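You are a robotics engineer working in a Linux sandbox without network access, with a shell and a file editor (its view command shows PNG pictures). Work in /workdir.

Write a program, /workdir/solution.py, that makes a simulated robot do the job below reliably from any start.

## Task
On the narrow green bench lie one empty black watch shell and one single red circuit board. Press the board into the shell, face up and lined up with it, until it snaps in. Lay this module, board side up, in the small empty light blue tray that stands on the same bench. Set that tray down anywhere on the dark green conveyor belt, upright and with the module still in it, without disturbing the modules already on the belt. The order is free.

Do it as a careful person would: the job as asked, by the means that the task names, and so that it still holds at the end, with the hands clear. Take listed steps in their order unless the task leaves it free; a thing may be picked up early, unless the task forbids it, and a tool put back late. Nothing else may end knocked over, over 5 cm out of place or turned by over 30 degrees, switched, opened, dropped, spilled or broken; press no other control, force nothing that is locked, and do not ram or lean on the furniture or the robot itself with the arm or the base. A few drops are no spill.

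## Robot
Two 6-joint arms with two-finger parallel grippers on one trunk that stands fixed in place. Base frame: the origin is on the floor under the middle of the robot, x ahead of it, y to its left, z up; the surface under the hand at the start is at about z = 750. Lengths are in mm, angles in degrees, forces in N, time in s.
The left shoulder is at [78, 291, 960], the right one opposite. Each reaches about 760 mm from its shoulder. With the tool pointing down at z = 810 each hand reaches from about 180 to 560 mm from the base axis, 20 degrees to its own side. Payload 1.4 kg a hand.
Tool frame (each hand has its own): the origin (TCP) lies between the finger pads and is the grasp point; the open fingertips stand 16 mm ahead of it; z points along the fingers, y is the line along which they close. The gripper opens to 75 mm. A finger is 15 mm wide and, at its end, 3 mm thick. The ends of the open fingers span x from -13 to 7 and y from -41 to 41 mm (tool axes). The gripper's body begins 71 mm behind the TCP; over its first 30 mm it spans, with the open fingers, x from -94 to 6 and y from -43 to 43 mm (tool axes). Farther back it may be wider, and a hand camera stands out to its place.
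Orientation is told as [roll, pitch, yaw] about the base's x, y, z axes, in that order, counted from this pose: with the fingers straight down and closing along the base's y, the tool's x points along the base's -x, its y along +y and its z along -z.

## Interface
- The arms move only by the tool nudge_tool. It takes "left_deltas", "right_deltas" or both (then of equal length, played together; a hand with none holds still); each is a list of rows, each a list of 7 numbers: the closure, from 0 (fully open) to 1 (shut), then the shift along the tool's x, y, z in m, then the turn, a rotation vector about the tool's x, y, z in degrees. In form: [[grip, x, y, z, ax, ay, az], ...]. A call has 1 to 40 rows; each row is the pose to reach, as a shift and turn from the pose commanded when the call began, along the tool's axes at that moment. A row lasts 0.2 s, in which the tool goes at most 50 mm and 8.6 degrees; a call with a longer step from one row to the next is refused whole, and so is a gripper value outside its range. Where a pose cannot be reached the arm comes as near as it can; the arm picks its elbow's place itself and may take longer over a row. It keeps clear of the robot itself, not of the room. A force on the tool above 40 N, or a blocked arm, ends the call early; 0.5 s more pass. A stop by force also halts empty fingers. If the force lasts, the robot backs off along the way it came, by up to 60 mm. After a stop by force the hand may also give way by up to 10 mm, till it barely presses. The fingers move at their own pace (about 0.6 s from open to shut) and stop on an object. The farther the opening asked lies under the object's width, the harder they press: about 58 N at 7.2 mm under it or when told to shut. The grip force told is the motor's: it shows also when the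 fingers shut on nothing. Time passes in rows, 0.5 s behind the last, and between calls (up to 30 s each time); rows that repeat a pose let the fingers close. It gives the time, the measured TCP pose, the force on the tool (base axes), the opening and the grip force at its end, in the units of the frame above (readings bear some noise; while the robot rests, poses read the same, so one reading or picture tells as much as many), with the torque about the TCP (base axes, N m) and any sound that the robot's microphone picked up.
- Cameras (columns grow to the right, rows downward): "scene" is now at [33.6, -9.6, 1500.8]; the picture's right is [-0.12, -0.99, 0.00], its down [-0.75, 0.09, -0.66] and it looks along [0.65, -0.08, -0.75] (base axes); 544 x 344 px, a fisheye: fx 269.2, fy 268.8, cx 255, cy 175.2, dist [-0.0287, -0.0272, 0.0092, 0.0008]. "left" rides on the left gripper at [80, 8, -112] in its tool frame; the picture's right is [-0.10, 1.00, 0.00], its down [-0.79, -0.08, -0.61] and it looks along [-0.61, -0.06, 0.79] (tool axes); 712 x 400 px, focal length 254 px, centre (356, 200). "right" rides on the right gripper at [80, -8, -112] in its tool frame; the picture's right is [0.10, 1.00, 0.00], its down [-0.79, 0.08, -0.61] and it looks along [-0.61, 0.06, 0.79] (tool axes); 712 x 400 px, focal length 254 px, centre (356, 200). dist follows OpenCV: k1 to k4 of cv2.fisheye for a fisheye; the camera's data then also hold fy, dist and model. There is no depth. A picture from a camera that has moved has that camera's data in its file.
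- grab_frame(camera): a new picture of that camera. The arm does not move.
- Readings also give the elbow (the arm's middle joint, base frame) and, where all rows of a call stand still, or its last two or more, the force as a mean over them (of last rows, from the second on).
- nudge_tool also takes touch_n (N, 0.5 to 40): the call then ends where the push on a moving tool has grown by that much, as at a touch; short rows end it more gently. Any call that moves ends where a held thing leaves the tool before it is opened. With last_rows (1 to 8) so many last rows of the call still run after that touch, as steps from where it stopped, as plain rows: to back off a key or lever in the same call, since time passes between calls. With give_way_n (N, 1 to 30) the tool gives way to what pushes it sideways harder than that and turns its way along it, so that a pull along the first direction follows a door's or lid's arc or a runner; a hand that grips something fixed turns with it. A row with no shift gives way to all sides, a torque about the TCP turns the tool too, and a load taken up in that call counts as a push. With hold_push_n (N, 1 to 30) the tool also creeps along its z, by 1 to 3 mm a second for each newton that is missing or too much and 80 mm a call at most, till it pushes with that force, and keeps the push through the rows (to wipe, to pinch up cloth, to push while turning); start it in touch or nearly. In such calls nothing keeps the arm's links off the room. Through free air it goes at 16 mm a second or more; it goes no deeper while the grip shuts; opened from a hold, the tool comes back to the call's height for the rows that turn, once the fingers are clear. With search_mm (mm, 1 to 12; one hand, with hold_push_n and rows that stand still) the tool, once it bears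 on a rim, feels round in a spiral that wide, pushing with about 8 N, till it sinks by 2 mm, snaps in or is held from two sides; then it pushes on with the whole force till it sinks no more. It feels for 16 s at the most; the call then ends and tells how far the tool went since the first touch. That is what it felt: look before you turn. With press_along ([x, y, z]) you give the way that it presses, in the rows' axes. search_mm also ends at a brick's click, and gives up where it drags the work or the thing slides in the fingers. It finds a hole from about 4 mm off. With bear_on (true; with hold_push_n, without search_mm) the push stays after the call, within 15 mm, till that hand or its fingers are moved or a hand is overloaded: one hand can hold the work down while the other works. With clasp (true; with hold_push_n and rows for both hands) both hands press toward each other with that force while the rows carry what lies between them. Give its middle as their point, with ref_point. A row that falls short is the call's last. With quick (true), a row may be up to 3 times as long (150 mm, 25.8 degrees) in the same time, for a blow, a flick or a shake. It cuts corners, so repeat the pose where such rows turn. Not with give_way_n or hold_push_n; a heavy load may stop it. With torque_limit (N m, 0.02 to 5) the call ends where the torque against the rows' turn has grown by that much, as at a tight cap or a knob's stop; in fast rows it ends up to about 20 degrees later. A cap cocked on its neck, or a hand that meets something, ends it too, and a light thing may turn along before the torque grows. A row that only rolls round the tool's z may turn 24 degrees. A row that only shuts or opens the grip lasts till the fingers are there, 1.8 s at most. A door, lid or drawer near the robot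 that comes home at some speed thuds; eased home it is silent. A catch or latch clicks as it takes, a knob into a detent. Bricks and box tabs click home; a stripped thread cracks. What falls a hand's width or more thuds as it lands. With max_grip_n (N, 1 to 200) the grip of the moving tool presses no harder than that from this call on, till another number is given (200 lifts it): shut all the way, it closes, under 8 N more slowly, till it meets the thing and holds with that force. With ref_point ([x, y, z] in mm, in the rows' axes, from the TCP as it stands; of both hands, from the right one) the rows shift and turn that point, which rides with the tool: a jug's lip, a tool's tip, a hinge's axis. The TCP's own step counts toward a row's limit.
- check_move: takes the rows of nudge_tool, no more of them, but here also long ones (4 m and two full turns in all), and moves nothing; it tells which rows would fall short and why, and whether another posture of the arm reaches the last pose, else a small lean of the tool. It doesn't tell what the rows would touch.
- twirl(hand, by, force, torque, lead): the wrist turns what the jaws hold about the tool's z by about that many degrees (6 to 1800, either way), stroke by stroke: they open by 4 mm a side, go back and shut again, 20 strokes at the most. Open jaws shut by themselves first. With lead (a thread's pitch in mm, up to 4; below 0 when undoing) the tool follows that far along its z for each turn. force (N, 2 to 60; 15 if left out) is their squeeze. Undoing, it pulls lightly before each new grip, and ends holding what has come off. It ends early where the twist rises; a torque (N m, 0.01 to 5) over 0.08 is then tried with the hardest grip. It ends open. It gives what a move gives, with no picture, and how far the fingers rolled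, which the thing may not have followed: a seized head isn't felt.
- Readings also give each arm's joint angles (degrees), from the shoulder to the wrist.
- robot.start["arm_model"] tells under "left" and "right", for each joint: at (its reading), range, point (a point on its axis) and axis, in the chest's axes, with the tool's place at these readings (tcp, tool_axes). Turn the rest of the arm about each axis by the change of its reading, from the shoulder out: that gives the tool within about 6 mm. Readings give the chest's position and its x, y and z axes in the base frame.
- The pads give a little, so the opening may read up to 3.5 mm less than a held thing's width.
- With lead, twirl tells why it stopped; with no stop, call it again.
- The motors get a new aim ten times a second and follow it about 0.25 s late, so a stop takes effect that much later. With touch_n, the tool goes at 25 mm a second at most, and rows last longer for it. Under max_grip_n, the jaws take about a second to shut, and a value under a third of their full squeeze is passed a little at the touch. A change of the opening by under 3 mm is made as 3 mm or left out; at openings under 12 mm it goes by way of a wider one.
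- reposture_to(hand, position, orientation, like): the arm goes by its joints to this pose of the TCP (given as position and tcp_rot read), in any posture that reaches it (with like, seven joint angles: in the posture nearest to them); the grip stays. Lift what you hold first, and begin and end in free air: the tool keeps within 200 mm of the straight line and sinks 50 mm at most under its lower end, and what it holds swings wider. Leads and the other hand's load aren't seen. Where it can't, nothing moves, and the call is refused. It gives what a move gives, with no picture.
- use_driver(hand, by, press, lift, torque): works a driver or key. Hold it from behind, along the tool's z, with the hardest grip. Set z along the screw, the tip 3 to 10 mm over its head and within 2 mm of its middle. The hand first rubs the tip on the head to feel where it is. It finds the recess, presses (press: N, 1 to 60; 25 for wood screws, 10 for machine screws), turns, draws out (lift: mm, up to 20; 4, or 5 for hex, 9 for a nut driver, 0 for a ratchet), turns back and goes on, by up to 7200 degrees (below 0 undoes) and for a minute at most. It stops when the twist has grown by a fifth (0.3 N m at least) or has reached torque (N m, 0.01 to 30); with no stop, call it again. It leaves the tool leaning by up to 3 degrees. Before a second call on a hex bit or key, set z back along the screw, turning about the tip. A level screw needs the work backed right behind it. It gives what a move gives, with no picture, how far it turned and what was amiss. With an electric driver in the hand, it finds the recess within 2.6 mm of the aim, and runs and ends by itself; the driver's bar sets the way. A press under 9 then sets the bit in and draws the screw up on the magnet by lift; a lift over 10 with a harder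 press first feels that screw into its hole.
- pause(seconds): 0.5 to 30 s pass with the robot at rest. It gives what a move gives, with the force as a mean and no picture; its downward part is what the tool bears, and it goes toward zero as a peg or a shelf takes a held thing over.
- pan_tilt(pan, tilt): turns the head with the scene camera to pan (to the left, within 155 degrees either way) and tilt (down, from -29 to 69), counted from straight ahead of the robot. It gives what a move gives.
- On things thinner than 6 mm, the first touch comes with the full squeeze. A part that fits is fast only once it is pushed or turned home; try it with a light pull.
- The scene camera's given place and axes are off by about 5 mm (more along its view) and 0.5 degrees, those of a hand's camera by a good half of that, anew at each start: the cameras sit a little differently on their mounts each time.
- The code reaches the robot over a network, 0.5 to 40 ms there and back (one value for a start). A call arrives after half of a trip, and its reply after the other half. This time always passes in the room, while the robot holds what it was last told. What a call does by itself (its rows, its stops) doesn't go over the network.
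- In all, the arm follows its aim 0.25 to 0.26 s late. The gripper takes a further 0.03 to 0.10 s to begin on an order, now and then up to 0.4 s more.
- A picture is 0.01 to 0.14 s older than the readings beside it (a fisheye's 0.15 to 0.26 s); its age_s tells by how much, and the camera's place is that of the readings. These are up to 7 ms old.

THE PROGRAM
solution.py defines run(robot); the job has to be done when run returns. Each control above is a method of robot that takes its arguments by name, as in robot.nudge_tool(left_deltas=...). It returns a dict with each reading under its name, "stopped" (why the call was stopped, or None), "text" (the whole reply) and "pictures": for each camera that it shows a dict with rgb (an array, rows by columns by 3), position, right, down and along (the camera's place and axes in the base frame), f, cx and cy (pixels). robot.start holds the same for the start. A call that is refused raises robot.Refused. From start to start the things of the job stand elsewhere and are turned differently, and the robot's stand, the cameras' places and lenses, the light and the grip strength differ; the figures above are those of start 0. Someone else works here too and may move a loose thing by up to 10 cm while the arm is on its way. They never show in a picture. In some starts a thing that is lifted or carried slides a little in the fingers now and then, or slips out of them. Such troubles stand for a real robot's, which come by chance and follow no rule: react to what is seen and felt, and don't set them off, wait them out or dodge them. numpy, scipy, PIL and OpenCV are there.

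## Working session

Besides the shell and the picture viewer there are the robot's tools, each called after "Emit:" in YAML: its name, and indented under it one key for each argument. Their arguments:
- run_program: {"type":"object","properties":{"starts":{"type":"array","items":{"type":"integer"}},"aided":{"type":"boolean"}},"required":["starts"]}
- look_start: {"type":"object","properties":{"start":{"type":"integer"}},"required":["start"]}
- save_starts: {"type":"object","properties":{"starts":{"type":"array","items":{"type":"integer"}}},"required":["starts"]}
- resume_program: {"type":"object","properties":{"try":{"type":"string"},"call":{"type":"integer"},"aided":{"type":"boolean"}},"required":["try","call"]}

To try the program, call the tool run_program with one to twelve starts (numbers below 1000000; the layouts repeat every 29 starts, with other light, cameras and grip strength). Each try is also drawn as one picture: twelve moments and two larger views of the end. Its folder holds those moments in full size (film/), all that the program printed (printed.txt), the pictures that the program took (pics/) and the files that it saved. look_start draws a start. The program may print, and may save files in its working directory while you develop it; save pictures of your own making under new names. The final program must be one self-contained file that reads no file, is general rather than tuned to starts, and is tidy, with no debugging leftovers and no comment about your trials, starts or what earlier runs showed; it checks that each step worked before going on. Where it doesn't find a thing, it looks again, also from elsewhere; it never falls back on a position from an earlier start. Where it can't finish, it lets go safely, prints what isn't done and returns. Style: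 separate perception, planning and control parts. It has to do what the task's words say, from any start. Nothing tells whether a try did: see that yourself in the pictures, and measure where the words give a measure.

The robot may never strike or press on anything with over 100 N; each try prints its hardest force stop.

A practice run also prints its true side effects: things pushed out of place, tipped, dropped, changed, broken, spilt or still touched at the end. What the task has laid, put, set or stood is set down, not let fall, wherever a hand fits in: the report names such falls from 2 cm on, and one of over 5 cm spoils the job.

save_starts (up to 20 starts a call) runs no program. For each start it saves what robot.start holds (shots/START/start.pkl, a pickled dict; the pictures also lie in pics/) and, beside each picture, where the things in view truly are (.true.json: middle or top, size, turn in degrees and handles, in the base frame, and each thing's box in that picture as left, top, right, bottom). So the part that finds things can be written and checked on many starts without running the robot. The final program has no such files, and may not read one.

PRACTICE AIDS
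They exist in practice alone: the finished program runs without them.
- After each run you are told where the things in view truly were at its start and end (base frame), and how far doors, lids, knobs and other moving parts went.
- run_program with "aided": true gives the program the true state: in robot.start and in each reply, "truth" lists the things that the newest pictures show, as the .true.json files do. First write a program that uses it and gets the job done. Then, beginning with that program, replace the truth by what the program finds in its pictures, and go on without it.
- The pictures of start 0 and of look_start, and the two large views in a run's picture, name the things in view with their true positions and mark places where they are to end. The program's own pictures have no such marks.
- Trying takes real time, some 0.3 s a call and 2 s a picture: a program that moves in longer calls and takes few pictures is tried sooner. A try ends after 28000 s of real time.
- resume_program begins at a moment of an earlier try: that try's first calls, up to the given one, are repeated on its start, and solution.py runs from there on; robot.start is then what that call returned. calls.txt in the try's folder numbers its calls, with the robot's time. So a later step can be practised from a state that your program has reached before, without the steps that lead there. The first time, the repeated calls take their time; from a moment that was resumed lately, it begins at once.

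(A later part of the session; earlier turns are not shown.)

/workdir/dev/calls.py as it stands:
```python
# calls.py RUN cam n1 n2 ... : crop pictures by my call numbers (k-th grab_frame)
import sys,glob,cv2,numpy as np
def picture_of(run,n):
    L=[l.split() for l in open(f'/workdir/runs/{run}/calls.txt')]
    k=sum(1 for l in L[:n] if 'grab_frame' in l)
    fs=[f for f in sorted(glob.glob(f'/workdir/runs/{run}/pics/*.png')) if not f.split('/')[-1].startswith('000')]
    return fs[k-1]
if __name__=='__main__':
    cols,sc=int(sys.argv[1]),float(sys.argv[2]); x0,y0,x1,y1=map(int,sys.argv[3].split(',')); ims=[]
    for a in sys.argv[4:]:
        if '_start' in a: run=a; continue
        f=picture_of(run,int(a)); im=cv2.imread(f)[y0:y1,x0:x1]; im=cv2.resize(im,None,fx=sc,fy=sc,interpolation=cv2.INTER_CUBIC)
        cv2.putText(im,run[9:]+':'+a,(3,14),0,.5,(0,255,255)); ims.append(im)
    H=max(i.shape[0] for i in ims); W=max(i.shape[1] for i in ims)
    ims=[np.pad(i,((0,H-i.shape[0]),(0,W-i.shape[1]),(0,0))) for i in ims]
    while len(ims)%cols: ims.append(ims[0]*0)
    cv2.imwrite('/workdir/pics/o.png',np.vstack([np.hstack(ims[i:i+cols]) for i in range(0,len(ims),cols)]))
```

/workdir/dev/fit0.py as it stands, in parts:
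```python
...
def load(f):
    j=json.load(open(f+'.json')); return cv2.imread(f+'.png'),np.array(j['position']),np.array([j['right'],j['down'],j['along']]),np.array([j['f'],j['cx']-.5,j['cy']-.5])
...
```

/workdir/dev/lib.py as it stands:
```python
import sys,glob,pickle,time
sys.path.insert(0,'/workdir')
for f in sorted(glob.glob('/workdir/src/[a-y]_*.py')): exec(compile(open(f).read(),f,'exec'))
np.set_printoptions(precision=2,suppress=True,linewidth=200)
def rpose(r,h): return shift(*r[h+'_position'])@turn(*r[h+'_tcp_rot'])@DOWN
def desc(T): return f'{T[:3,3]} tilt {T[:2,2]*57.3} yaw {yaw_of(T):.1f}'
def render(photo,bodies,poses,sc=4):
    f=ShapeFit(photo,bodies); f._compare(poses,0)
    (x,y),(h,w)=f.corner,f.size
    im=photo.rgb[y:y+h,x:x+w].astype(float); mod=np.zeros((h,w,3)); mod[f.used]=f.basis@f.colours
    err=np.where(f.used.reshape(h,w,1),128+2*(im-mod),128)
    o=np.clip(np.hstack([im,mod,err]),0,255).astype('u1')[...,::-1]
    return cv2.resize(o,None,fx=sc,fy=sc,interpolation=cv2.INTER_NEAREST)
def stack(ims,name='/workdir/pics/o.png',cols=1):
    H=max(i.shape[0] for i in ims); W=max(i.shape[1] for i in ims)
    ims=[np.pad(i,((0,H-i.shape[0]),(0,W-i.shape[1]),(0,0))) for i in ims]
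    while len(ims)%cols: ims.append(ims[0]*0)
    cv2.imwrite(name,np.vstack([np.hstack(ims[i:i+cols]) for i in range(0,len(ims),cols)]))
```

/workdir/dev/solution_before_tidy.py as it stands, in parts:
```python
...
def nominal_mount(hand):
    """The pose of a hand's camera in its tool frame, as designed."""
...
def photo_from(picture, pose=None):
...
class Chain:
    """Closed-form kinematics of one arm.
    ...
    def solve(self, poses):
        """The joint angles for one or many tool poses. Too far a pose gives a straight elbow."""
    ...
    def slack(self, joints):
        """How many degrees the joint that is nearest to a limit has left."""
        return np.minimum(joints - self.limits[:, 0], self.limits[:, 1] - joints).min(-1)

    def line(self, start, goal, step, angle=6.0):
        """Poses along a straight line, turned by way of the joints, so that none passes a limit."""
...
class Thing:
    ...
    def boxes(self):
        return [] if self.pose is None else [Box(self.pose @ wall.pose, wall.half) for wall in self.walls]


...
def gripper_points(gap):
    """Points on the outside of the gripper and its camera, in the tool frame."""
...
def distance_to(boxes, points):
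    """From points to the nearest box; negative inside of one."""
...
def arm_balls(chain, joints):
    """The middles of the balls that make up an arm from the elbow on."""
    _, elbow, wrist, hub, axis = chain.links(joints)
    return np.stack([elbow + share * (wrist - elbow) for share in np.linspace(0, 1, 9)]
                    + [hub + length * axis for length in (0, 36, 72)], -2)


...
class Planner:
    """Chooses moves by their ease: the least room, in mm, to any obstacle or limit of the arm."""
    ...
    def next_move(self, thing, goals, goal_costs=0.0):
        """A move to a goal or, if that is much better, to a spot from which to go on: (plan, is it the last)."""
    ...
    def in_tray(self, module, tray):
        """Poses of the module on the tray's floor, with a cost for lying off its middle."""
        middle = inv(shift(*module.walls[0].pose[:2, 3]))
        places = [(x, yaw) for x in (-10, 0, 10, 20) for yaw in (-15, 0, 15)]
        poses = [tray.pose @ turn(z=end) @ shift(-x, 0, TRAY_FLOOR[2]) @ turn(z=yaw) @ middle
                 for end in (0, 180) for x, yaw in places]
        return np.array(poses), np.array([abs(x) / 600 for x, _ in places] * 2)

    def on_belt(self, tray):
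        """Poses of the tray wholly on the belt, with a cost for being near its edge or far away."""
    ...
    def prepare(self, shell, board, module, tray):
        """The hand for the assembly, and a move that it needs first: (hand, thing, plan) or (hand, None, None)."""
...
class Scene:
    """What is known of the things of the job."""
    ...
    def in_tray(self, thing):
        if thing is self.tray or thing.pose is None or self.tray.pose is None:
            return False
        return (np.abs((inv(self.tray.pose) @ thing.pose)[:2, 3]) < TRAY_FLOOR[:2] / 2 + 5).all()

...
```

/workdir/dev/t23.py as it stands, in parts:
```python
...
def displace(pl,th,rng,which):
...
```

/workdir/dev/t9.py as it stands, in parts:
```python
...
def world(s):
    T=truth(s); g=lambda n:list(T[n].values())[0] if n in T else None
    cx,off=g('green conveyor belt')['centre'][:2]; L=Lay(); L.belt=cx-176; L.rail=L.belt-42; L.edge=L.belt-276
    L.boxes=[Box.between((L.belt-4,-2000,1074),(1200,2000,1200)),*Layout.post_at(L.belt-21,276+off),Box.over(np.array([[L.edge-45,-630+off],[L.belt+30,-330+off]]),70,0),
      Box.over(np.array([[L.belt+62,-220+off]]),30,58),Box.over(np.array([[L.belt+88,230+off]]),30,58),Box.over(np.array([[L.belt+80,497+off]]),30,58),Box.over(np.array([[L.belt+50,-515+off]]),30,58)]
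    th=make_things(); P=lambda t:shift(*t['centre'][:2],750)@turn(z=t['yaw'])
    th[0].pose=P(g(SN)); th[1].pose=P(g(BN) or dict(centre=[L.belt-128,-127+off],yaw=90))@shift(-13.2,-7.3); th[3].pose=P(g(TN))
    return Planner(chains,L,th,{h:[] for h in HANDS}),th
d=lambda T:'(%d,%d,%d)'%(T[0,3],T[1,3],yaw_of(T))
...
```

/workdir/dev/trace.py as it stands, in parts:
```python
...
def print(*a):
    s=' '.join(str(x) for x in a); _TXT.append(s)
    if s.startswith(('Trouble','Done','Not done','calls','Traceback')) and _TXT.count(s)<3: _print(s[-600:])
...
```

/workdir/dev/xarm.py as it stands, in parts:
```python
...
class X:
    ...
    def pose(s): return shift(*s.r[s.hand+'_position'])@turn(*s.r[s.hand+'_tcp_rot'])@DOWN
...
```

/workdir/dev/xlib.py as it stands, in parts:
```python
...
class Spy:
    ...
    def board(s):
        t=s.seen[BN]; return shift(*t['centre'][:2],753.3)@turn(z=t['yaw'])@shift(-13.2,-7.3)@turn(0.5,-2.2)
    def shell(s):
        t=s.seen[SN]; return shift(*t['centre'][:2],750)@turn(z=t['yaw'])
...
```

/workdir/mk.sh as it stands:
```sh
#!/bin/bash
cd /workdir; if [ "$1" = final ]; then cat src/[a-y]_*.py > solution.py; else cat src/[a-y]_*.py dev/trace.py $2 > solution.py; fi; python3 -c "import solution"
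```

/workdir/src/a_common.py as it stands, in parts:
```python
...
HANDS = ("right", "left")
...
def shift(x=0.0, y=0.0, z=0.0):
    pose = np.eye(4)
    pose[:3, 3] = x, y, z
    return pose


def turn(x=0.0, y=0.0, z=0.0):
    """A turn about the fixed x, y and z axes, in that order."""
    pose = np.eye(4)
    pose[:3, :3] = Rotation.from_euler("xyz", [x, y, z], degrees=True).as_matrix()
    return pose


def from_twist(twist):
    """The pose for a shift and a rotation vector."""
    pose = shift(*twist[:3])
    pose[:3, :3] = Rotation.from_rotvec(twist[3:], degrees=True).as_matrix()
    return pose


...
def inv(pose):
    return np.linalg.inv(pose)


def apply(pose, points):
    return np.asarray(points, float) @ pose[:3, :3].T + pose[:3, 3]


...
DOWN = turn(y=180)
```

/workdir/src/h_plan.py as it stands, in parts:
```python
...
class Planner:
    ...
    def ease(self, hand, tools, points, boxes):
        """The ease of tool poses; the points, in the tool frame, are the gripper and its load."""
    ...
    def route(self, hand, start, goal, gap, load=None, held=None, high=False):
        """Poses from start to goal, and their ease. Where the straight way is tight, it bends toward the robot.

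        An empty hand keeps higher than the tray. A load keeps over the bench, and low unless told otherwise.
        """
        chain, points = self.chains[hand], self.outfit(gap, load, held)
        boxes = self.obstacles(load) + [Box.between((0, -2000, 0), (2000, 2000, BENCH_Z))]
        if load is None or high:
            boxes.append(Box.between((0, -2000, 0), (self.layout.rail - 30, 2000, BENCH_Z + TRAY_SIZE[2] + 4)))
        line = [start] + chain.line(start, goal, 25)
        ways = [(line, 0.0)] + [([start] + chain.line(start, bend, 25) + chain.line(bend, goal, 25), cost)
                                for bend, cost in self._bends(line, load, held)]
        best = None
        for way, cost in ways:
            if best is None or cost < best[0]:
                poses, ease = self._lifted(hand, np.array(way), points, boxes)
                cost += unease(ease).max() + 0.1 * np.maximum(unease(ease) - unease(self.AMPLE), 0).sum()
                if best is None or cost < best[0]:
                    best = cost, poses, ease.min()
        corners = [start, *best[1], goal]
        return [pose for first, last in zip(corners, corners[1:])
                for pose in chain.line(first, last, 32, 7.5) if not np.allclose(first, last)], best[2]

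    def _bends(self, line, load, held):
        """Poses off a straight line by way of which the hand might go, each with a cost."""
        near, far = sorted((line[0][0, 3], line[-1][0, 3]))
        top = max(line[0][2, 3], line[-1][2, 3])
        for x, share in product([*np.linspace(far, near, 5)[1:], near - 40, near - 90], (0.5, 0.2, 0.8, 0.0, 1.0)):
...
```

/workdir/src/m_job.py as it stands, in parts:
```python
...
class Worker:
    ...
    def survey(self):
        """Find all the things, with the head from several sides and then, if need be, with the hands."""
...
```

```bash
cd /workdir; grep -c "" runs/030*/trace.txt; grep -n "leant\|!!" runs/030*/trace.txt | cut -c1-260; tail -32 runs/030_start220/trace.txt | cut -c1-200
```

```text
runs/030_start212/trace.txt:205
runs/030_start213/trace.txt:119
runs/030_start214/trace.txt:92
runs/030_start215/trace.txt:147
runs/030_start216/trace.txt:110
runs/030_start217/trace.txt:132
runs/030_start218/trace.txt:103
runs/030_start219/trace.txt:129
runs/030_start220/trace.txt:141
runs/030_start221/trace.txt:123
runs/030_start222/trace.txt:104
runs/030_start233/trace.txt:107
runs/030_start212/trace.txt:156:   !! 278 nudge_tool ['heard: snap']
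runs/030_start213/trace.txt:72:   !! 117 nudge_tool ['heard: snap']
runs/030_start214/trace.txt:46:   !! 70 nudge_tool ['heard: snap']
runs/030_start215/trace.txt:35:   !! 36 nudge_tool ['stopped in row 15 (left hand): the held thing left the tool; the commanded pose is now the measured one']
runs/030_start215/trace.txt:100:   !! 149 nudge_tool ['heard: snap', 'stopped in row 3 (right hand): the force on the tool passed its limit at 40 N (the readings are from after the stop); the commanded pose is now the measured one']
runs/030_start216/trace.txt:47:   !! 74 nudge_tool ['heard: snap']
runs/030_start217/trace.txt:86:   !! 129 nudge_tool ['heard: snap']
runs/030_start218/trace.txt:45:   !! 73 nudge_tool ['heard: snap']
runs/030_start219/trace.txt:22:   !! 30 nudge_tool ['stopped in row 11 (left hand): the held thing left the tool; the commanded pose is now the measured one']
runs/030_start219/trace.txt:76:   !! 125 nudge_tool ['heard: snap']
runs/030_start220/trace.txt:45:   !! 74 nudge_tool ['heard: snap']
runs/030_start221/trace.txt:60:   !! 102 nudge_tool ['heard: snap']
runs/030_start222/trace.txt:60:   !! 113 nudge_tool ['heard: snap']
runs/030_start233/trace.txt:60:   !! 116 nudge_tool ['heard: snap']
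>> 146 t161 survey 
    route left (200.0,460.0,960.0 t0.0,0.0 y-150.0) 11 e-13
Trouble: there is no free way for the left arm
>> 146 t161 recover  
>> 146 t161 survey 
    route left (200.0,460.0,960.0 t0.0,0.0 y-150.0) 11 e-13
Trouble: there is no free way for the left arm
>> 146 t161 recover  
>> 146 t161 survey 
    route left (200.0,460.0,960.0 t0.0,0.0 y-150.0) 11 e-13
Trouble: there is no free way for the left arm
>> 146 t161 recover  
>> 146 t161 survey 
    route left (200.0,460.0,960.0 t0.0,0.0 y-150.0) 11 e-13
Trouble: there is no free way for the left arm
>> 146 t161 recover  
>> 146 t161 survey 
    route left (200.0,460.0,960.0 t0.0,0.0 y-150.0) 11 e-13
Trouble: there is no free way for the left arm
>> 146 t161 recover  
>> 146 t161 survey 
    route left (200.0,460.0,960.0 t0.0,0.0 y-150.0) 11 e-13
Trouble: there is no free way for the left arm
>> 146 t161 recover  
>> 146 t161 survey 
    route left (200.0,460.0,960.0 t0.0,0.0 y-150.0) 11 e-13
Trouble: there is no free way for the left arm
>> 146 t161 recover  
    route left (200.0,460.0,960.0 t0.0,0.0 y-150.0) 11 e-13
Trouble: there is no free way for the left arm
Not done: set the tray on the belt; see that all is in its place.
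calls 146 t 161.3 cpu 42
```

View /workdir/runs/030_start220/film.png

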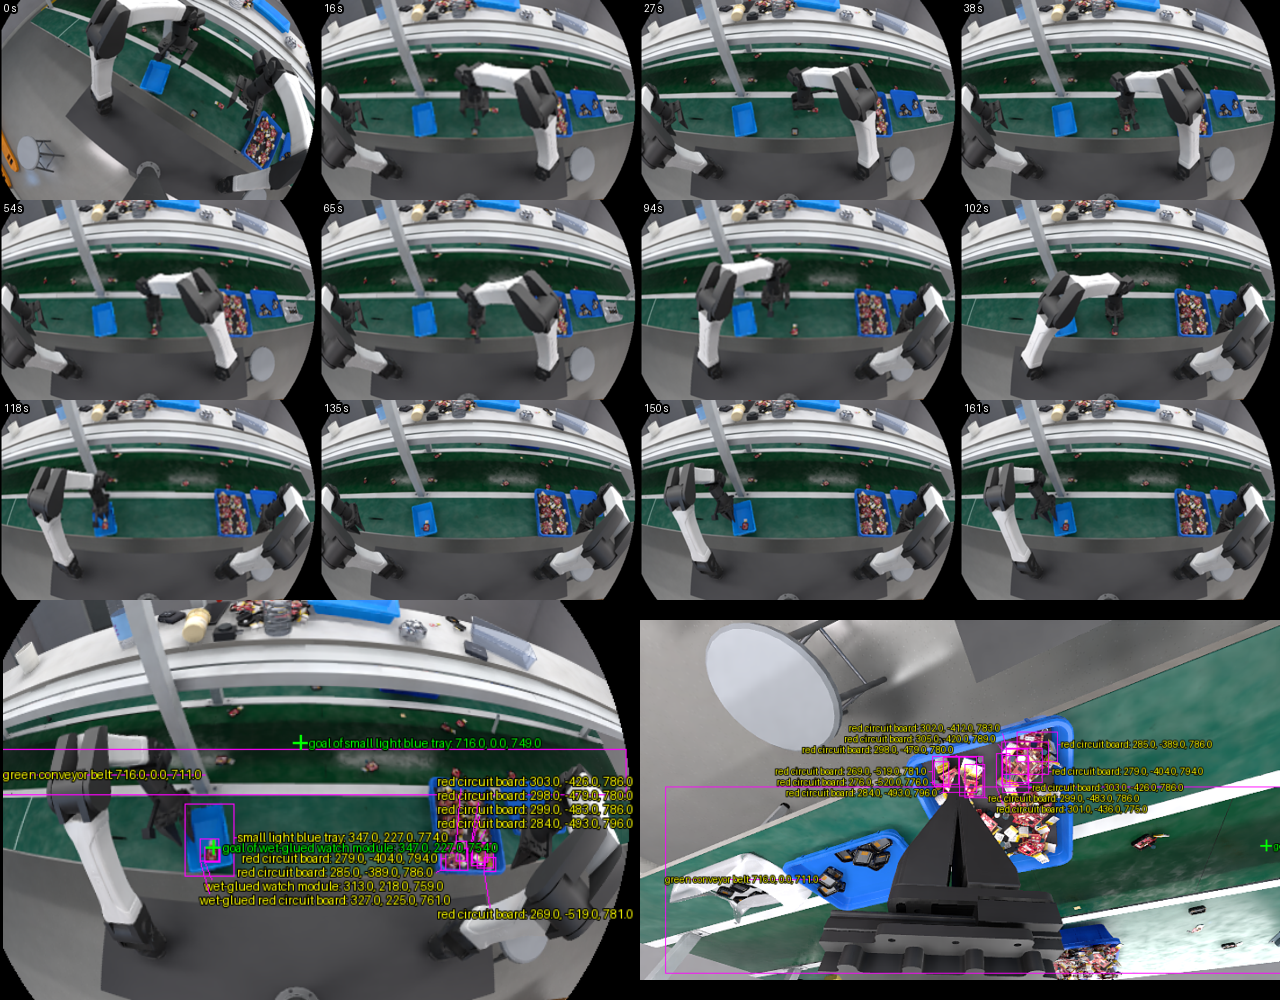

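```bash
cd /workdir && sed -n 60,98p runs/030_start220/trace.txt | cut -c1-200; echo; sed -n 28,42p runs/030_start215/trace.txt | cut -c1-200;  sed -n 80,108p runs/030_start215/trace.txt | cut -c1-200; cat dev/t28.py; cat dev/t23.py
```

```text
    fit 102 module (328.3,218.3,812.9 t-0.0,0.2 y5.5) moved [-0.2 -0.   0.3 -0.2  0.7  0. ]
    slide 102 (349.2,229.4,750.0 t0.0,0.0 y-167.0) 0.92
    fit 102 tray (339.2,228.3,747.8 t2.3,-1.7 y-165.2) moved [ 9.9 -1.3 -2.2 -2.2 -1.8  1.7]
    fit 105 module (309.4,217.9,777.4 t2.0,-1.6 y-0.5) moved [ 0.1  0.  -0.1 -0.2 -0.2 -0.1]
    fit 105 tray (341.7,228.0,747.1 t2.3,-1.8 y-165.3) moved [-2.4  1.  -0.6 -0.   0.  -0.1]
>> 105 t118 set_down  
    touch True 12.0 [-0.9, 0.8, 3.7]
>> 116 t130 survey 
    search 119 head tray (347.2,250.2,750.0 t0.0,0.0 y-160.0) l0.92
    search 119 head tray (355.7,231.7,750.0 t0.0,0.0 y-160.0) l0.91
    search 119 head module (539.4,284.7,750.0 t0.0,0.0 y10.0) l0.56
    search 119 head module (322.8,225.0,754.0 t0.0,0.0 y0.0) l0.97
    route left (589.8,60.0,811.0 t14.1,-17.7 y-94.8) 24 e8
>> 119 t135 carry tray left (642.2,60.0,746.0 t0.0,0.0 y-90.0) c0.40 
>> 119 t135 pick tray left  
    route left (337.8,281.1,861.0 t-11.8,-19.3 y-164.8) 10 e12
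    slide 123 (336.0,224.6,750.0 t0.0,0.0 y-160.0) 0.86
    fit 123 tray (333.3,222.2,748.5 t2.6,-0.5 y-165.4) moved [ 3.3  1.3 -1.5 -1.3 -2.3 -5.5]
    fit 126 tray (335.9,224.6,750.6 t3.8,-2.5 y-166.1) moved [-3.  -1.7  2.2 -2.3 -0.7 -0.6]
    fit 128 tray (337.6,224.2,750.2 t3.8,-2.5 y-166.1) moved [-1.6  0.7 -0.3  0.   0.  -0. ]
    shut 129 6.4
    fit 131 tray (338.9,226.4,767.8 t3.5,-2.2 y-166.4) moved [-0.1 -0.8  0.8  0.7 -0.1 -0.3]
    route left (590.6,56.5,810.8 t13.4,-17.8 y-94.2) 25 e-12
Trouble: there is no free way for the left arm
>> 131 t148 recover  
    fit 132 tray (339.0,226.8,768.2 t3.6,-2.5 y-166.5) moved [-0.1 -0.4  0.4 -0.3 -0.  -0.1]
    route left (388.1,42.7,814.1 t-8.5,-20.8 y-154.2) 12 e-12
Trouble: there is no free way for the left arm
>> 133 t148 recover  
    fit 134 tray (339.0,227.1,768.5 t3.8,-2.8 y-166.6) moved [-0.1 -0.3  0.3 -0.3 -0.1 -0.1]
    route left (387.9,42.5,813.5 t-8.2,-20.9 y-154.1) 12 e-12
Trouble: there is no free way for the left arm
>> 135 t148 recover  
    touch True 15.9 [-1.2, 0.7, 2.4]
>> 146 t161 survey 
    route left (200.0,460.0,960.0 t0.0,0.0 y-150.0) 11 e-13
Trouble: there is no free way for the left arm
>> 146 t161 recover  
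>> 146 t161 survey 

    fit 25 shell (347.0,-42.4,749.3 t-2.1,2.8 y-164.9) moved [ 0.8  0.7 -0.7  3.2  1.5  5. ]
    fit 28 shell (349.2,-42.6,749.5 t-2.1,2.8 y-163.8) moved [-2.   0.8  0.  -0.  -0.   1.2]
    fit 30 shell (348.1,-42.4,749.4 t-2.1,2.8 y-162.5) moved [ 0.9 -0.5 -0.  -0.  -0.   1.3]
    fit 32 shell (348.2,-42.1,749.4 t-2.1,2.8 y-162.5) moved [-0.1 -0.2 -0.  -0.   0.  -0. ]
    shut 33 38.5
    fit 35 shell (348.1,-37.9,763.8 t-1.9,1.9 y-163.2) moved [-0.9 -2.4 -3.  -0.5  0.  -0.9]
    route left (275.0,-119.3,795.2 t0.8,-0.0 y-149.0) 18 e3
   !! 36 nudge_tool ['stopped in row 15 (left hand): the held thing left the tool; the commanded pose is now the measured one']
Trouble: stopped in row 15 (left hand): the held thing left the tool; the commanded pose is now the measured one
>> 36 t56 recover  
    fit 39 shell (288.0,-93.9,769.5 t0.8,-1.2 y-86.3) moved [-2.8  7.7 -5.6  0.  -0.1 -8.5]
>> 41 t62 set_down  
    touch True 17.6 [-1.8, 3.2, 3.0]
>> 54 t74 survey 
    route left (200.0,460.0,960.0 t0.0,0.0 y-150.0) 27 e14
      off 112 [-0.6   2.21  9.13 -0.4   0.06  0.16] n3 up1.9
      off 114 [ 0.86  0.06  8.85 -1.53 -0.11 -0.49] n2 up1.8
      off 116 [ 0.62  0.38  9.   -1.46  0.05 -0.4 ] n3 up1.7
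      off 118 [-0.08  0.08  9.27 -1.5   0.37  0.21] n2 up1.5
      off 120 [ 0.76 -0.85  6.47 -1.06 -0.28 -0.18] n3 up1.7
      off 122 [-0.1  -0.25  4.07 -1.26 -0.37 -0.37] n3 up1.8
      off 124 [-0.4   0.09  2.2  -1.47  0.04 -0.48] n4 up3.4
      off 126 [-0.48  0.04  2.33 -1.46  1.03 -0.04] n3 up5.0
>> 128 t150 press 
    route right (301.7,-92.2,841.0 t0.0,0.0 y180.0) 19 e4
    search 132 hand module (299.1,-85.6,750.0 t0.0,0.0 y-100.0) l0.91
    fit 132 module (299.1,-85.4,750.0 t0.4,-0.5 y-96.1) moved [-0.2 -0.1 -0.  -0.4  0.4  3.9]
    studs 134 0 [-0.  0.  0. -0. -0. -0.]
      off 134 [-0.41 -0.06  2.   -1.32 -1.72  0.24] n0 up2.9
    shut 135 0.0
    touch True 9.9 [-0.4, -0.1, 3.3]
    push [301.8 -87.7 773.6] [-0.9, 0.0, 6.5]
    push [302.  -88.3 773.2] [0.6, 0.0, 10.6]
    push [302.1 -88.7 772.9] [0.1, -0.5, 12.7]
    push [302.4 -89.1 772.6] [-0.2, 1.0, 14.8]
   !! 149 nudge_tool ['heard: snap', 'stopped in row 3 (right hand): the force on the tool passed its limit at 40 N (the readings are from after the stop); the commanded pose is now the measured one']
Trouble: stopped in row 3 (right hand): the force on the tool passed its limit at 40 N (the readings are from after the stop); the commanded pose is now the measured one
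>> 149 t174 recover  
>> 151 t176 survey 
    search 155 head tray (336.1,69.2,750.0 t0.0,0.0 y-80.0) l0.95
    search 155 head tray (336.9,66.2,750.0 t0.0,0.0 y-80.0) l0.95
    search 155 head module (298.3,-92.2,750.0 t0.0,0.0 y-90.0) l0.94
    search 155 head module (364.9,21.2,754.0 t0.0,0.0 y100.0) l0.50
>> 155 t183 lay_in_tray right (329.4,76.6,754.0 t0.0,0.0 y-80.0) c0.27 
from t23 import *
def park(h):
    s=1 if h=='left' else -1; return shift(200,460*s,960)@turn(z=30*s)@DOWN
def rr(pl,h,a,b,gap):
    P,e=pl.route(h,a,b,gap); P=np.array([a]+P); B=arm_balls(pl.chains[h],pl.chains[h].solve(P))
    return '%3.0f/b%2.0f/p%2.0f'%(e,distance_to(pl.layout.boxes[:1],B).min()-35,distance_to(pl.layout.boxes[1:2],B).min()-35)
k=int(sys.argv[1]); rng=np.random.default_rng(k)
for s in range(29):
    pl,th=world(s); shell,board,module,tray=th
    if k and not displace(pl,th,rng,3): continue
    module.pose=shift(pl.layout.edge+70,tray.pose[1,3]-170,750); shell.pose=board.pose=None; o=f'{s} t{d(tray.pose)} e{pl.layout.edge:.0f}'
    for _ in range(3):
        p,last=pl.next_move(module,*pl.in_tray(module,tray)); module.pose=p.goal
        if last: break
    o+=' out '+p.hand[0]+rr(pl,p.hand,shift(z=26)@p.goal@p.grasp,park(p.hand),29); module.pose=None
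    p,last=pl.next_move(tray,*pl.on_belt(tray))
    o+=' in '+p.hand[0]+rr(pl,p.hand,park(p.hand),pl.hover(p.hand,tray.pose@p.grasp,34),34); tray.pose=p.goal
    o+=' home '+rr(pl,p.hand,shift(z=26)@p.goal@p.grasp,park(p.hand),34)+' c%.2f'%p.cost
    print(o,flush=True)
import sys; sys.path.insert(0,'/workdir')
from replay import *
import os,time; os.chdir('/workdir')
from dev.truth import truth
SN,BN,TN='wet-glued watch module','wet-glued red circuit board','small light blue tray'
s9=open('dev/t9.py').read(); exec(s9[s9.index('st=pickle'):s9.index('def sim')])
def sim(pl,th):
    shell,board,module,tray=th; o=''; worst=0; edge=999; ee=99; hi=0
    def rt(t,hand,grasp,goal,lift=22):
        nonlocal edge,ee,hi
        P,e=pl.route(hand,shift(z=20)@t.pose@grasp,shift(z=lift)@goal@grasp,t.width,t,inv(grasp))
        P=np.array(P)@inv(grasp)@t.walls[0].pose if t is not tray else np.array(P)@inv(grasp)
        edge=min(edge,P[:,0,3].min()-pl.layout.edge); ee=min(ee,e); 
        if t is not module: hi=max(hi,P[:,2,3].max()-750)
        return e
    for k in range(5):
        hand,t,p=pl.prepare(*th)
        if t is None: break
        o+=f' {t.name[0]}{d(t.pose)}>{p.hand[0]}{d(p.goal)} {p.cost:.2f} e{rt(t,p.hand,p.grasp,p.goal):.0f};'; t.pose=p.goal; worst=max(worst,p.cost)
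    else: o+=' LOOP'; worst=9
    a,b=pl.insertion(hand,board,shell,shell.pose[None])[0],pl.access(board,hand,board.grasps[0][0],board.pose[None],False)[0]
    V=Planner.VIEWINGS[pl.viewings(hand,board,shell,shell.pose[None]).argmin()]
    o+=f' ins {hand[0]} {a:.2f} pick {b:.2f} e{rt(board,hand,board.grasps[0][0],shell.pose@V,0):.0f}'
    module.pose=shell.pose; shell.pose=board.pose=None
    c=pl.press(module).cost; o+=f' press {c:.2f};'; worst=max(worst,a,b,c)
    for t,goals in ((module,lambda:pl.in_tray(module,tray)),(tray,lambda:pl.on_belt(tray))):
        for k in range(3):
            p,last=pl.next_move(t,*goals()); o+=f' {t.name[0]}>{p.hand[0]}{gi(t,p)}{d(p.goal)} {p.cost:.2f} e{rt(t,p.hand,p.grasp,p.goal,58 if last and t is module else 22):.0f}'; t.pose=p.goal; worst=max(worst,p.cost)
            if last: break
        else: o+=' LOOP'; worst=9
        module.pose=None
    return worst,edge,ee,hi,o
def displace(pl,th,rng,which):
    t=th[which]; P0=t.pose
    for _ in range(200):
        a=rng.uniform(0,6.283); r=rng.uniform(60,100); t.pose=shift(r*np.cos(a),r*np.sin(a))@P0
        pts=apply(t.pose,t.points); low=pts[pts[:,2]<751]
        m=14 if which!=3 else -10
        if low[:,0].min()<pl.layout.edge+m or low[:,0].max()>pl.layout.rail-m: continue
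        others=[b for x in (th[0],th[1]) if x is not t for b in x.boxes()]+pl.layout.boxes[1:4]
        if which!=3: others+=[Box(th[3].pose,TRAY_SIZE/2*[1,1,2])]
        inner=apply(t.pose,at(np.array(list(product(np.linspace(-80,80,9),np.linspace(-50,50,5)))),2)) if which==3 else pts
        if distance_to(others,np.vstack([low+[0,0,2],inner])).min()>15: return True
    t.pose=P0; return False
if __name__=='__main__':
  k=int(sys.argv[1]); rng=np.random.default_rng(k)
  for rep in range(int(sys.argv[2])):
   for s in range(29):
    for which in ([None] if k==0 else [(0,1,3)[(s+rep+k)%3]]):
      pl,th=world(s)
      if which is not None and not displace(pl,th,rng,which): continue
      head=f'{s} mv{which} s{d(th[0].pose)} b{d(th[1].pose)} t{d(th[3].pose)} edge{pl.layout.edge:.0f}'
      w,edge,ee,hi,o=sim(pl,th); print(f'{w:.2f} {edge:.0f} {ee:.0f} {hi:.0f} |',head,'|',o,flush=True)
```

```bash
cd /workdir && ls runs/030_start220/pics | head -8; ls runs/030_start220/pics | tail -8; cat dev/replay.py | head -40; sed -n 1,25p dev/t9.py; tail -18 runs/030_start220/calls.txt | cut -c1-200; ls runs/030_start220
```

```text
000_left.json
000_left.png
000_right.json
000_right.png
000_scene.json
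000_scene.png
007_scene.json
007_scene.png
151_left.json
151_left.png
152_scene.json
152_scene.png
153_left.json
153_left.png
154_scene.json
154_scene.png
import sys,pickle,cv2,numpy as np,glob
sys.path.insert(0,'/workdir'); sys.path.insert(0,'/workdir/dev')
import importlib.util
src=''.join(open(f).read() for f in sorted(glob.glob('/workdir/src/[a-y]_*.py')))
open('/tmp/clean_sol.py','w').write(src); sys.path.insert(0,'/tmp')
from clean_sol import *
from calls import picture_of
np.set_printoptions(precision=2,suppress=True,linewidth=220)
SH={'shell':SHELL,'board':BOARD,'module':MODULE,'tray':TRAY}
def entries(run):
    for n,name,blob,prior,res,doubt in pickle.load(open(f'/workdir/runs/{run}/log.pkl','rb')):
        yield n,name,blob,prior,res,doubt
def photo_of(run,n,blob):
    pose,focal,centre,free=pickle.loads(blob)
    rgb=cv2.imread(picture_of(run,n))[...,::-1].copy()
    return Photo(rgb,pose,focal,centre,None,np.unpackbits(free)[:rgb.shape[0]*rgb.shape[1]].reshape(rgb.shape[:2])>0)
def overlay(ph,shape,poses,sc=2,box=None,cols=((0,255,255),(0,0,255),(255,0,255))):
    im=cv2.resize(ph.rgb[...,::-1].copy(),None,fx=sc,fy=sc,interpolation=cv2.INTER_CUBIC)
    m=cv2.resize(ph.free.astype(np.uint8),None,fx=sc,fy=sc,interpolation=cv2.INTER_NEAREST)
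    im[m==0]=im[m==0]//2+np.array([60,0,60],np.uint8)
    for pose,c in zip(poses,cols):
        for mat,pts,role in shape:
            if mat in('wall','rim','pcb','cell','lip','tray side','tray floor'):
                p=(ph.project(apply(pose,pts))+.5)*sc-.5
                cv2.polylines(im,[cv2.convexHull(np.round(np.clip(p,-5000,5000)*16).astype(np.int32))],True,c,1,cv2.LINE_AA,4)
    if box: im=im[box[1]*sc:box[3]*sc,box[0]*sc:box[2]*sc]
    return im
def sheet(ims,cols):
    while len(ims)%cols: ims.append(ims[0]*0)
    cv2.imwrite('/workdir/pics/o.png',np.vstack([np.hstack(ims[i:i+cols]) for i in range(0,len(ims),cols)]))
exec(open('/workdir/dev/lib.py').read())
exec(open('/workdir/dev/xlib.py').read())
from dev.truth import truth
st=pickle.load(open('shots/0/start.pkl','rb'))
chains={h:Chain(st['arm_model'][h],np.array(st['chest position'])) for h in HANDS}
class Lay: pass
def world(s):
    T=truth(s); g=lambda n:list(T[n].values())[0] if n in T else None
    cx,off=g('green conveyor belt')['centre'][:2]; L=Lay(); L.belt=cx-176; L.rail=L.belt-42; L.edge=L.belt-276
    L.boxes=[Box.between((L.belt-4,-2000,1074),(1200,2000,1200)),*Layout.post_at(L.belt-21,276+off),Box.over(np.array([[L.edge-45,-630+off],[L.belt+30,-330+off]]),70,0),
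      Box.over(np.array([[L.belt+62,-220+off]]),30,58),Box.over(np.array([[L.belt+88,230+off]]),30,58),Box.over(np.array([[L.belt+80,497+off]]),30,58),Box.over(np.array([[L.belt+50,-515+off]]),30,58)]
    th=make_things(); P=lambda t:shift(*t['centre'][:2],750)@turn(z=t['yaw'])
    th[0].pose=P(g(SN)); th[1].pose=P(g(BN) or dict(centre=[L.belt-128,-127+off],yaw=90))@shift(-13.2,-7.3); th[3].pose=P(g(TN))
    return Planner(chains,L,th,{h:[] for h in HANDS}),th
d=lambda T:'(%d,%d,%d)'%(T[0,3],T[1,3],yaw_of(T))
gi=lambda th,p:[i for i,(g,c) in enumerate(th.grasps) if g is p.grasp][0]
def sim(pl,th):
    shell,board,module,tray=th; o=''
    def rt(t,p):
        _,e=pl.route(p.hand,shift(z=22)@t.pose@p.grasp,shift(z=22)@p.goal@p.grasp,pl.outfit(t.width,t,inv(p.grasp)),pl.obstacles(t),750); return e
    for k in range(4):
        hand,t,p=pl.prepare(*th)
        if t is None: break
        o+=f' {t.name}{d(t.pose)}>{p.hand[0]}{d(p.goal)} {p.cost:.2f} e{rt(t,p):.0f};'; t.pose=p.goal
    o+=f' ins {hand[0]} {pl.insertion(hand,board,shell,shell.pose[None])[0]:.2f} pick {pl.access(board,hand,board.grasps[0][0],board.pose[None],False)[0]:.2f}'
129 147.4 s nudge_tool
130 148.5 s nudge_tool
131 148.5 s grab_frame
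132 149.8 s grab_frame
133 150.0 s grab_frame
134 150.6 s grab_frame
135 150.7 s grab_frame
136 152.1 s nudge_tool
137 153.0 s nudge_tool
138 153.9 s nudge_tool
139 154.8 s nudge_tool
140 155.8 s nudge_tool
141 156.7 s nudge_tool
142 157.6 s nudge_tool
143 158.5 s nudge_tool
144 159.2 s nudge_tool
145 160.2 s nudge_tool
146 161.3 s nudge_tool
calls.txt
film
film.png
log.pkl
pics
printed.txt
solution.py
trace.txt
```

```bash
cd /workdir && export OMP_NUM_THREADS=1 && cat dev/calls.py | head -20; cat > dev/t29.py <<'EOF'
from replay import *
import json
run=sys.argv[1]
st=pickle.load(open('/workdir/shots/0/start.pkl','rb'))
chains={h:Chain(st['arm_model'][h],np.array(st['chest position'])) for h in HANDS}
def pic(p):
    j=json.load(open(p[:-4]+'.json')); j['rgb']=cv2.imread(p)[...,::-1].copy(); return j
p=sorted(glob.glob(f'/workdir/runs/{run}/pics/*scene.png'))[1]
j=pic(p); print(p,{k:v for k,v in j.items() if k!='rgb'})
EOF
cd dev; python3 t29.py 030_start220; head -14 ../runs/030_start220/trace.txt; cat ../runs/030_start220/pics/153_left.json
```

```text
# calls.py RUN cam n1 n2 ... : crop pictures by my call numbers (k-th grab_frame)
import sys,glob,cv2,numpy as np
def picture_of(run,n):
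    L=[l.split() for l in open(f'/workdir/runs/{run}/calls.txt')]
    k=sum(1 for l in L[:n] if 'grab_frame' in l)
    fs=[f for f in sorted(glob.glob(f'/workdir/runs/{run}/pics/*.png')) if not f.split('/')[-1].startswith('000')]
    return fs[k-1]
if __name__=='__main__':
    cols,sc=int(sys.argv[1]),float(sys.argv[2]); x0,y0,x1,y1=map(int,sys.argv[3].split(',')); ims=[]
    for a in sys.argv[4:]:
        if '_start' in a: run=a; continue
        f=picture_of(run,int(a)); im=cv2.imread(f)[y0:y1,x0:x1]; im=cv2.resize(im,None,fx=sc,fy=sc,interpolation=cv2.INTER_CUBIC)
        cv2.putText(im,run[9:]+':'+a,(3,14),0,.5,(0,255,255)); ims.append(im)
    H=max(i.shape[0] for i in ims); W=max(i.shape[1] for i in ims)
    ims=[np.pad(i,((0,H-i.shape[0]),(0,W-i.shape[1]),(0,0))) for i in ims]
    while len(ims)%cols: ims.append(ims[0]*0)
    cv2.imwrite('/workdir/pics/o.png',np.vstack([np.hstack(ims[i:i+cols]) for i in range(0,len(ims),cols)]))
/workdir/runs/030_start220/pics/007_scene.png {'position': [24.7, 0.1, 1488.8], 'right': [0.0017, -1.0, 0.0], 'down': [-0.8489, -0.0014, -0.5286], 'along': [0.5286, 0.0009, -0.8489], 'f': 269.2, 'cx': 255.0, 'cy': 175.2, 'fy': 268.8, 'dist': [-0.0287, -0.0272, 0.0092, 0.0008], 'model': 'fisheye', 'age_s': 0.231}
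>> 0 t0 survey 
    search 6 head tray (351.1,250.2,750.0 t0.0,0.0 y-160.0) l0.96
    search 6 head tray (355.7,231.7,750.0 t0.0,0.0 y-160.0) l0.96
    search 6 head board (432.1,-138.0,750.0 t0.0,0.0 y90.0) l0.95
    search 6 head board (377.3,259.9,754.0 t0.0,0.0 y-170.0) l0.28
    search 6 head shell (305.5,-26.4,750.0 t0.0,0.0 y0.0) l0.93
    search 6 head shell (386.0,259.9,754.0 t0.0,0.0 y20.0) l0.28
>> 6 t8 pick board right  
    mount [3.19 1.57 2.8 ]
    search 17 head shell (305.1,-24.7,750.0 t0.0,0.0 y0.0) l0.91
    search 18 hand board (417.9,-143.2,750.0 t0.0,0.0 y90.0) l0.91
    fit 18 board (416.9,-141.9,746.1 t1.3,-0.5 y88.5) moved [ 1.3  0.9 -3.9  1.3 -0.5 -1.5]
    fit 21 board (417.7,-141.4,745.1 t1.5,-0.5 y88.6) moved [ 0.5 -0.8 -0.9  0.2  0.   0.1]
    fit 23 board (418.1,-141.2,745.1 t1.5,-0.5 y88.6) moved [ 0.2 -0.4 -0.1 -0.  -0.  -0. ]
{"position": [285.3, 296.6, 942.5], "right": [-0.1561, 0.9614, -0.2269], "down": [0.9293, 0.2208, 0.2958], "along": [0.3345, -0.1647, -0.9279], "f": 253.6, "cx": 356.0, "cy": 200.0, "age_s": 0.037}
```

```bash
cd /workdir && export OMP_NUM_THREADS=1 && cat >> dev/t29.py <<'EOF'
sc=Scene(); print(sc.survey(photo_from(j))); L=sc.layout
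print(L.edge,L.rail,L.belt)
for b in L.boxes: print(b.pose[:3,3],b.half)
f=sorted(glob.glob(f'/workdir/runs/{run}/pics/*left.png'))[-1]; k=pic(f)
tool=photo_from(k).pose@inv(nominal_mount('left')); print(f,tool)
ch=chains['left']; J=ch.solve(tool); print(J,ch.slack(J)); B=arm_balls(ch,J); print(B)
for b in L.boxes+Planner.BODY: print(distance_to([b],B).min()-35,distance_to([b],apply(tool,gripper_points(6))).min())
EOF
cd dev; python3 t29.py 030_start220
```

```text
/workdir/runs/030_start220/pics/007_scene.png {'position': [24.7, 0.1, 1488.8], 'right': [0.0017, -1.0, 0.0], 'down': [-0.8489, -0.0014, -0.5286], 'along': [0.5286, 0.0009, -0.8489], 'f': 269.2, 'cx': 255.0, 'cy': 175.2, 'fy': 268.8, 'dist': [-0.0287, -0.0272, 0.0092, 0.0008], 'model': 'fisheye', 'age_s': 0.231}
[]
273.75 511.25 556.25
[ 876.12    0.   1137.  ] [ 323.88 2000.     63.  ]
[ 533.75  285.1  1150.  ] [ 22.  22. 400.]
[ 533.75  285.1  1240.  ] [ 31.  31. 310.]
[ 405.81 -482.94  775.  ] [181.69 157.06  45.  ]
[ 607.5 -517.5  755. ] [62.5 65.  25. ]
[ 620.  -222.5  755. ] [62.5 65.  25. ]
[650.   243.75 755.  ] [60.   63.75 25.  ]
[645.   513.75 755.  ] [65.   61.25 25.  ]
/workdir/runs/030_start220/pics/153_left.png [[ -0.92  -0.25  -0.3  326.73]
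 [ -0.17   0.95  -0.27 272.79]
 [  0.35  -0.19  -0.91 813.18]
 [  0.     0.     0.     1.  ]]
[  3.89  37.43  89.09  72.86 -14.13  -6.18] 28.917120951843486
[[ 240.09  312.25 1169.63]
 [ 265.37  313.97 1150.86]
 [ 290.65  315.69 1132.1 ]
 [ 315.93  317.41 1113.34]
 [ 341.2   319.12 1094.57]
 [ 366.48  320.84 1075.81]
 [ 391.76  322.56 1057.04]
 [ 417.04  324.28 1038.28]
 [ 442.32  326.   1019.52]
 [ 417.83  324.34  949.73]
 [ 451.71  326.64  937.78]
 [ 485.59  328.95  925.84]]
65.0 100.0
-0.9192314 62.007263
-13.165453 87.14711
65.0 100.0
65.0 100.0
65.0 100.0
65.0 100.0
65.0 100.0
65.0 100.0
65.0 100.0
65.0 100.0
```

```bash
cd /workdir && export OMP_NUM_THREADS=1 && cat > /tmp/e.py <<'EOF'
import os
os.chdir('/workdir')
def S(f,a,b):
    s=open(f).read(); assert s.count(a)==1,(f,a,s.count(a)); open(f,'w').write(s.replace(a,b))
S('src/h_plan.py','''                if best is None or cost < best[0]:
                    best = cost, poses, ease.min()
        corners = [start, *best[1], goal]
        return [pose for first, last in zip(corners, corners[1:])
                for pose in chain.line(first, last, 32, 7.5) if not np.allclose(first, last)], best[2]
''','''                if best is None or cost < best[0]:
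                    best = cost, poses, ease
        corners = [start, *best[1], goal]
        poses = [pose for first, last in zip(corners, corners[1:])
                 for pose in chain.line(first, last, 32, 7.5) if not np.allclose(first, last)]
        return poses, self._least(best[2], self.ease(hand, start[None], points, boxes)[0])

    @staticmethod
    def _least(ease, at_start):
        """The least ease along a way. A tight place where the arm already is does not count, if it gets no worse."""
        leaving = np.logical_and.accumulate((ease < 0) & (ease > max(ease[0], at_start) - 3))
        return np.where(leaving, 0, ease).min()
''')
EOF
python3 /tmp/e.py && ./mk.sh && cat >> dev/t29.py <<'EOF'
pl=Planner(chains,L,[sc.tray,sc.module],{h:[] for h in HANDS})
held=inv(tool)@shift(338.9,226.4,767.8)@turn(z=-166.4)
goal=shift(642.2,60,768)@turn(z=-90)@inv(held)
P,e=pl.route('left',tool,goal,6.4,sc.tray,held); P=np.array(P); print(e,P[:,:3,3].round())
B=arm_balls(ch,ch.solve(P)); print((distance_to(L.boxes[1:3],B).min(-1)-35).round(),(distance_to(L.boxes[:1],B).min(-1)-35).round())
P,e=pl.route('left',shift(z=10)@tool,shift(200,460,960)@turn(z=30)@DOWN,34); P=np.array(P); print(e)
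B=arm_balls(ch,ch.solve(P)); print((distance_to(L.boxes[1:3],B).min(-1)-35).round(),(distance_to(L.boxes[:1],B).min(-1)-35).round())
EOF
cd dev; python3 t29.py 030_start220 | tail -42 | tr '\n' ' '
```

```text
 [ 442.32  326.   1019.52]  [ 417.83  324.34  949.73]  [ 451.71  326.64  937.78]  [ 485.59  328.95  925.84]] 65.0 100.0 -0.9192314 62.007263 -13.165453 87.14711 65.0 100.0 65.0 100.0 65.0 100.0 65.0 100.0 65.0 100.0 65.0 100.0 65.0 100.0 65.0 100.0 0.0 [[321. 263. 813.]  [316. 252. 813.]  [310. 242. 819.]  [304. 232. 831.]  [299. 222. 831.]  [293. 212. 831.]  [288. 202. 831.]  [282. 191. 831.]  [276. 181. 831.]  [271. 171. 831.]  [294. 163. 831.]  [317. 155. 831.]  [340. 147. 831.]  [363. 139. 831.]  [386. 131. 831.]  [409. 123. 831.]  [432. 115. 831.]  [456. 107. 831.]  [479.  99. 831.]  [502.  91. 831.]  [525.  83. 831.]  [548.  75. 819.]  [571.  67. 813.]  [594.  59. 813.]] [-9.  1. 11. 21. 31. 42. 53. 64. 65. 65. 65. 58. 44. 34. 27. 26. 30. 30. 33. 33. 35. 36. 39. 44.] [65. 65. 65. 65. 65. 65. 65. 65. 65. 65. 65. 65. 65. 65. 65. 65. 62. 55. 51. 45. 30. 24. 21. 19.] 0.0 [14. 41. 65. 65. 65. 65. 65. 65. 65. 65. 65.] [65. 65. 65. 65. 65. 65. 65. 65. 65. 65. 65.] 
```

```bash
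cd /workdir/dev && export OMP_NUM_THREADS=1 && cat > t30.py <<'EOF'
from t23 import *
def park(h):
    s=1 if h=='left' else -1; return shift(200,460*s,960)@turn(z=30*s)@DOWN
k=int(sys.argv[1]); rng=np.random.default_rng(k); n=0; bad=0
def off(T): return shift(*rng.normal(0,[9,7,2]))@shift(*T[:3,3])@turn(*rng.normal(0,[2.5,2.5,4]))@shift(*-T[:3,3])@T
def check(tag,pl,t,p,lift=22):
    global n,bad
    for _ in range(3):
        held=inv(p.grasp)@from_twist(rng.normal(0,[1.5,1.5,1,1,1,1.5]))
        a=off(shift(z=20)@t.pose@p.grasp); P0=t.pose
        e=[pl.route(p.hand,a,shift(z=lift)@p.goal@inv(held),t.width,t,held)[1], pl.route(p.hand,shift(z=6)@a,park(p.hand),t.opening)[1]]
        t.pose=p.goal; e.append(pl.route(p.hand,off(shift(z=26)@p.goal@p.grasp),park(p.hand),t.opening)[1]); t.pose=P0
        n+=1
        if min(e)<-8: bad+=1; print(tag,t.name,p.hand,d(t.pose),d(p.goal),'c%.2f'%p.cost,np.round(e),flush=True)
for s in range(29):
    pl,th=world(s); shell,board,module,tray=th
    if k%2 and not displace(pl,th,rng,(3,0)[s%2]): continue
    for _ in range(4):
        hand,t,p=pl.prepare(*th)
        if t is None: break
        check(s,pl,t,p); t.pose=p.goal
    module.pose=shell.pose; shell.pose=board.pose=None
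    for t,goals in ((module,lambda:pl.in_tray(module,tray)),(tray,lambda:pl.on_belt(tray))):
        for _ in range(3):
            p,last=pl.next_move(t,*goals()); check(s,pl,t,p,58 if last and t is module else 22); t.pose=p.goal
            if last: break
        module.pose=None
print(n,bad)
EOF
(timeout 560 python3 t30.py 2 > /tmp/o2.txt 2>&1 &) ; sleep 4; timeout 555 python3 t30.py 3 > /tmp/o3.txt 2>&1; sleep 5; cat /tmp/o2.txt /tmp/o3.txt
```

```text
(no output)
```

```bash
cd /workdir/dev && export OMP_NUM_THREADS=1 && sed -i 's/^    pl,th=world(s); shell,board,module,tray=th$/    pl,th=world(s); shell,board,module,tray=th; print("#",s,n,bad,round(time.process_time()),flush=True)/' t30.py && (nohup python3 t30.py 4 > /tmp/o4.txt 2>&1 &) ; sleep 4; (nohup python3 t30.py 5 > /tmp/o5.txt 2>&1 &); sleep 200; cat /tmp/o4.txt /tmp/o5.txt
```

```text
# 0 0 0 0
# 1 9 0 27
# 2 18 0 54
# 3 27 0 80
# 4 36 0 103
# 5 42 0 123
# 6 51 0 152
# 7 60 0 182
# 0 0 0 0
# 1 9 0 26
# 2 18 0 53
# 3 27 0 77
# 4 36 0 100
# 5 42 0 125
# 6 51 0 151
# 7 60 0 179
```

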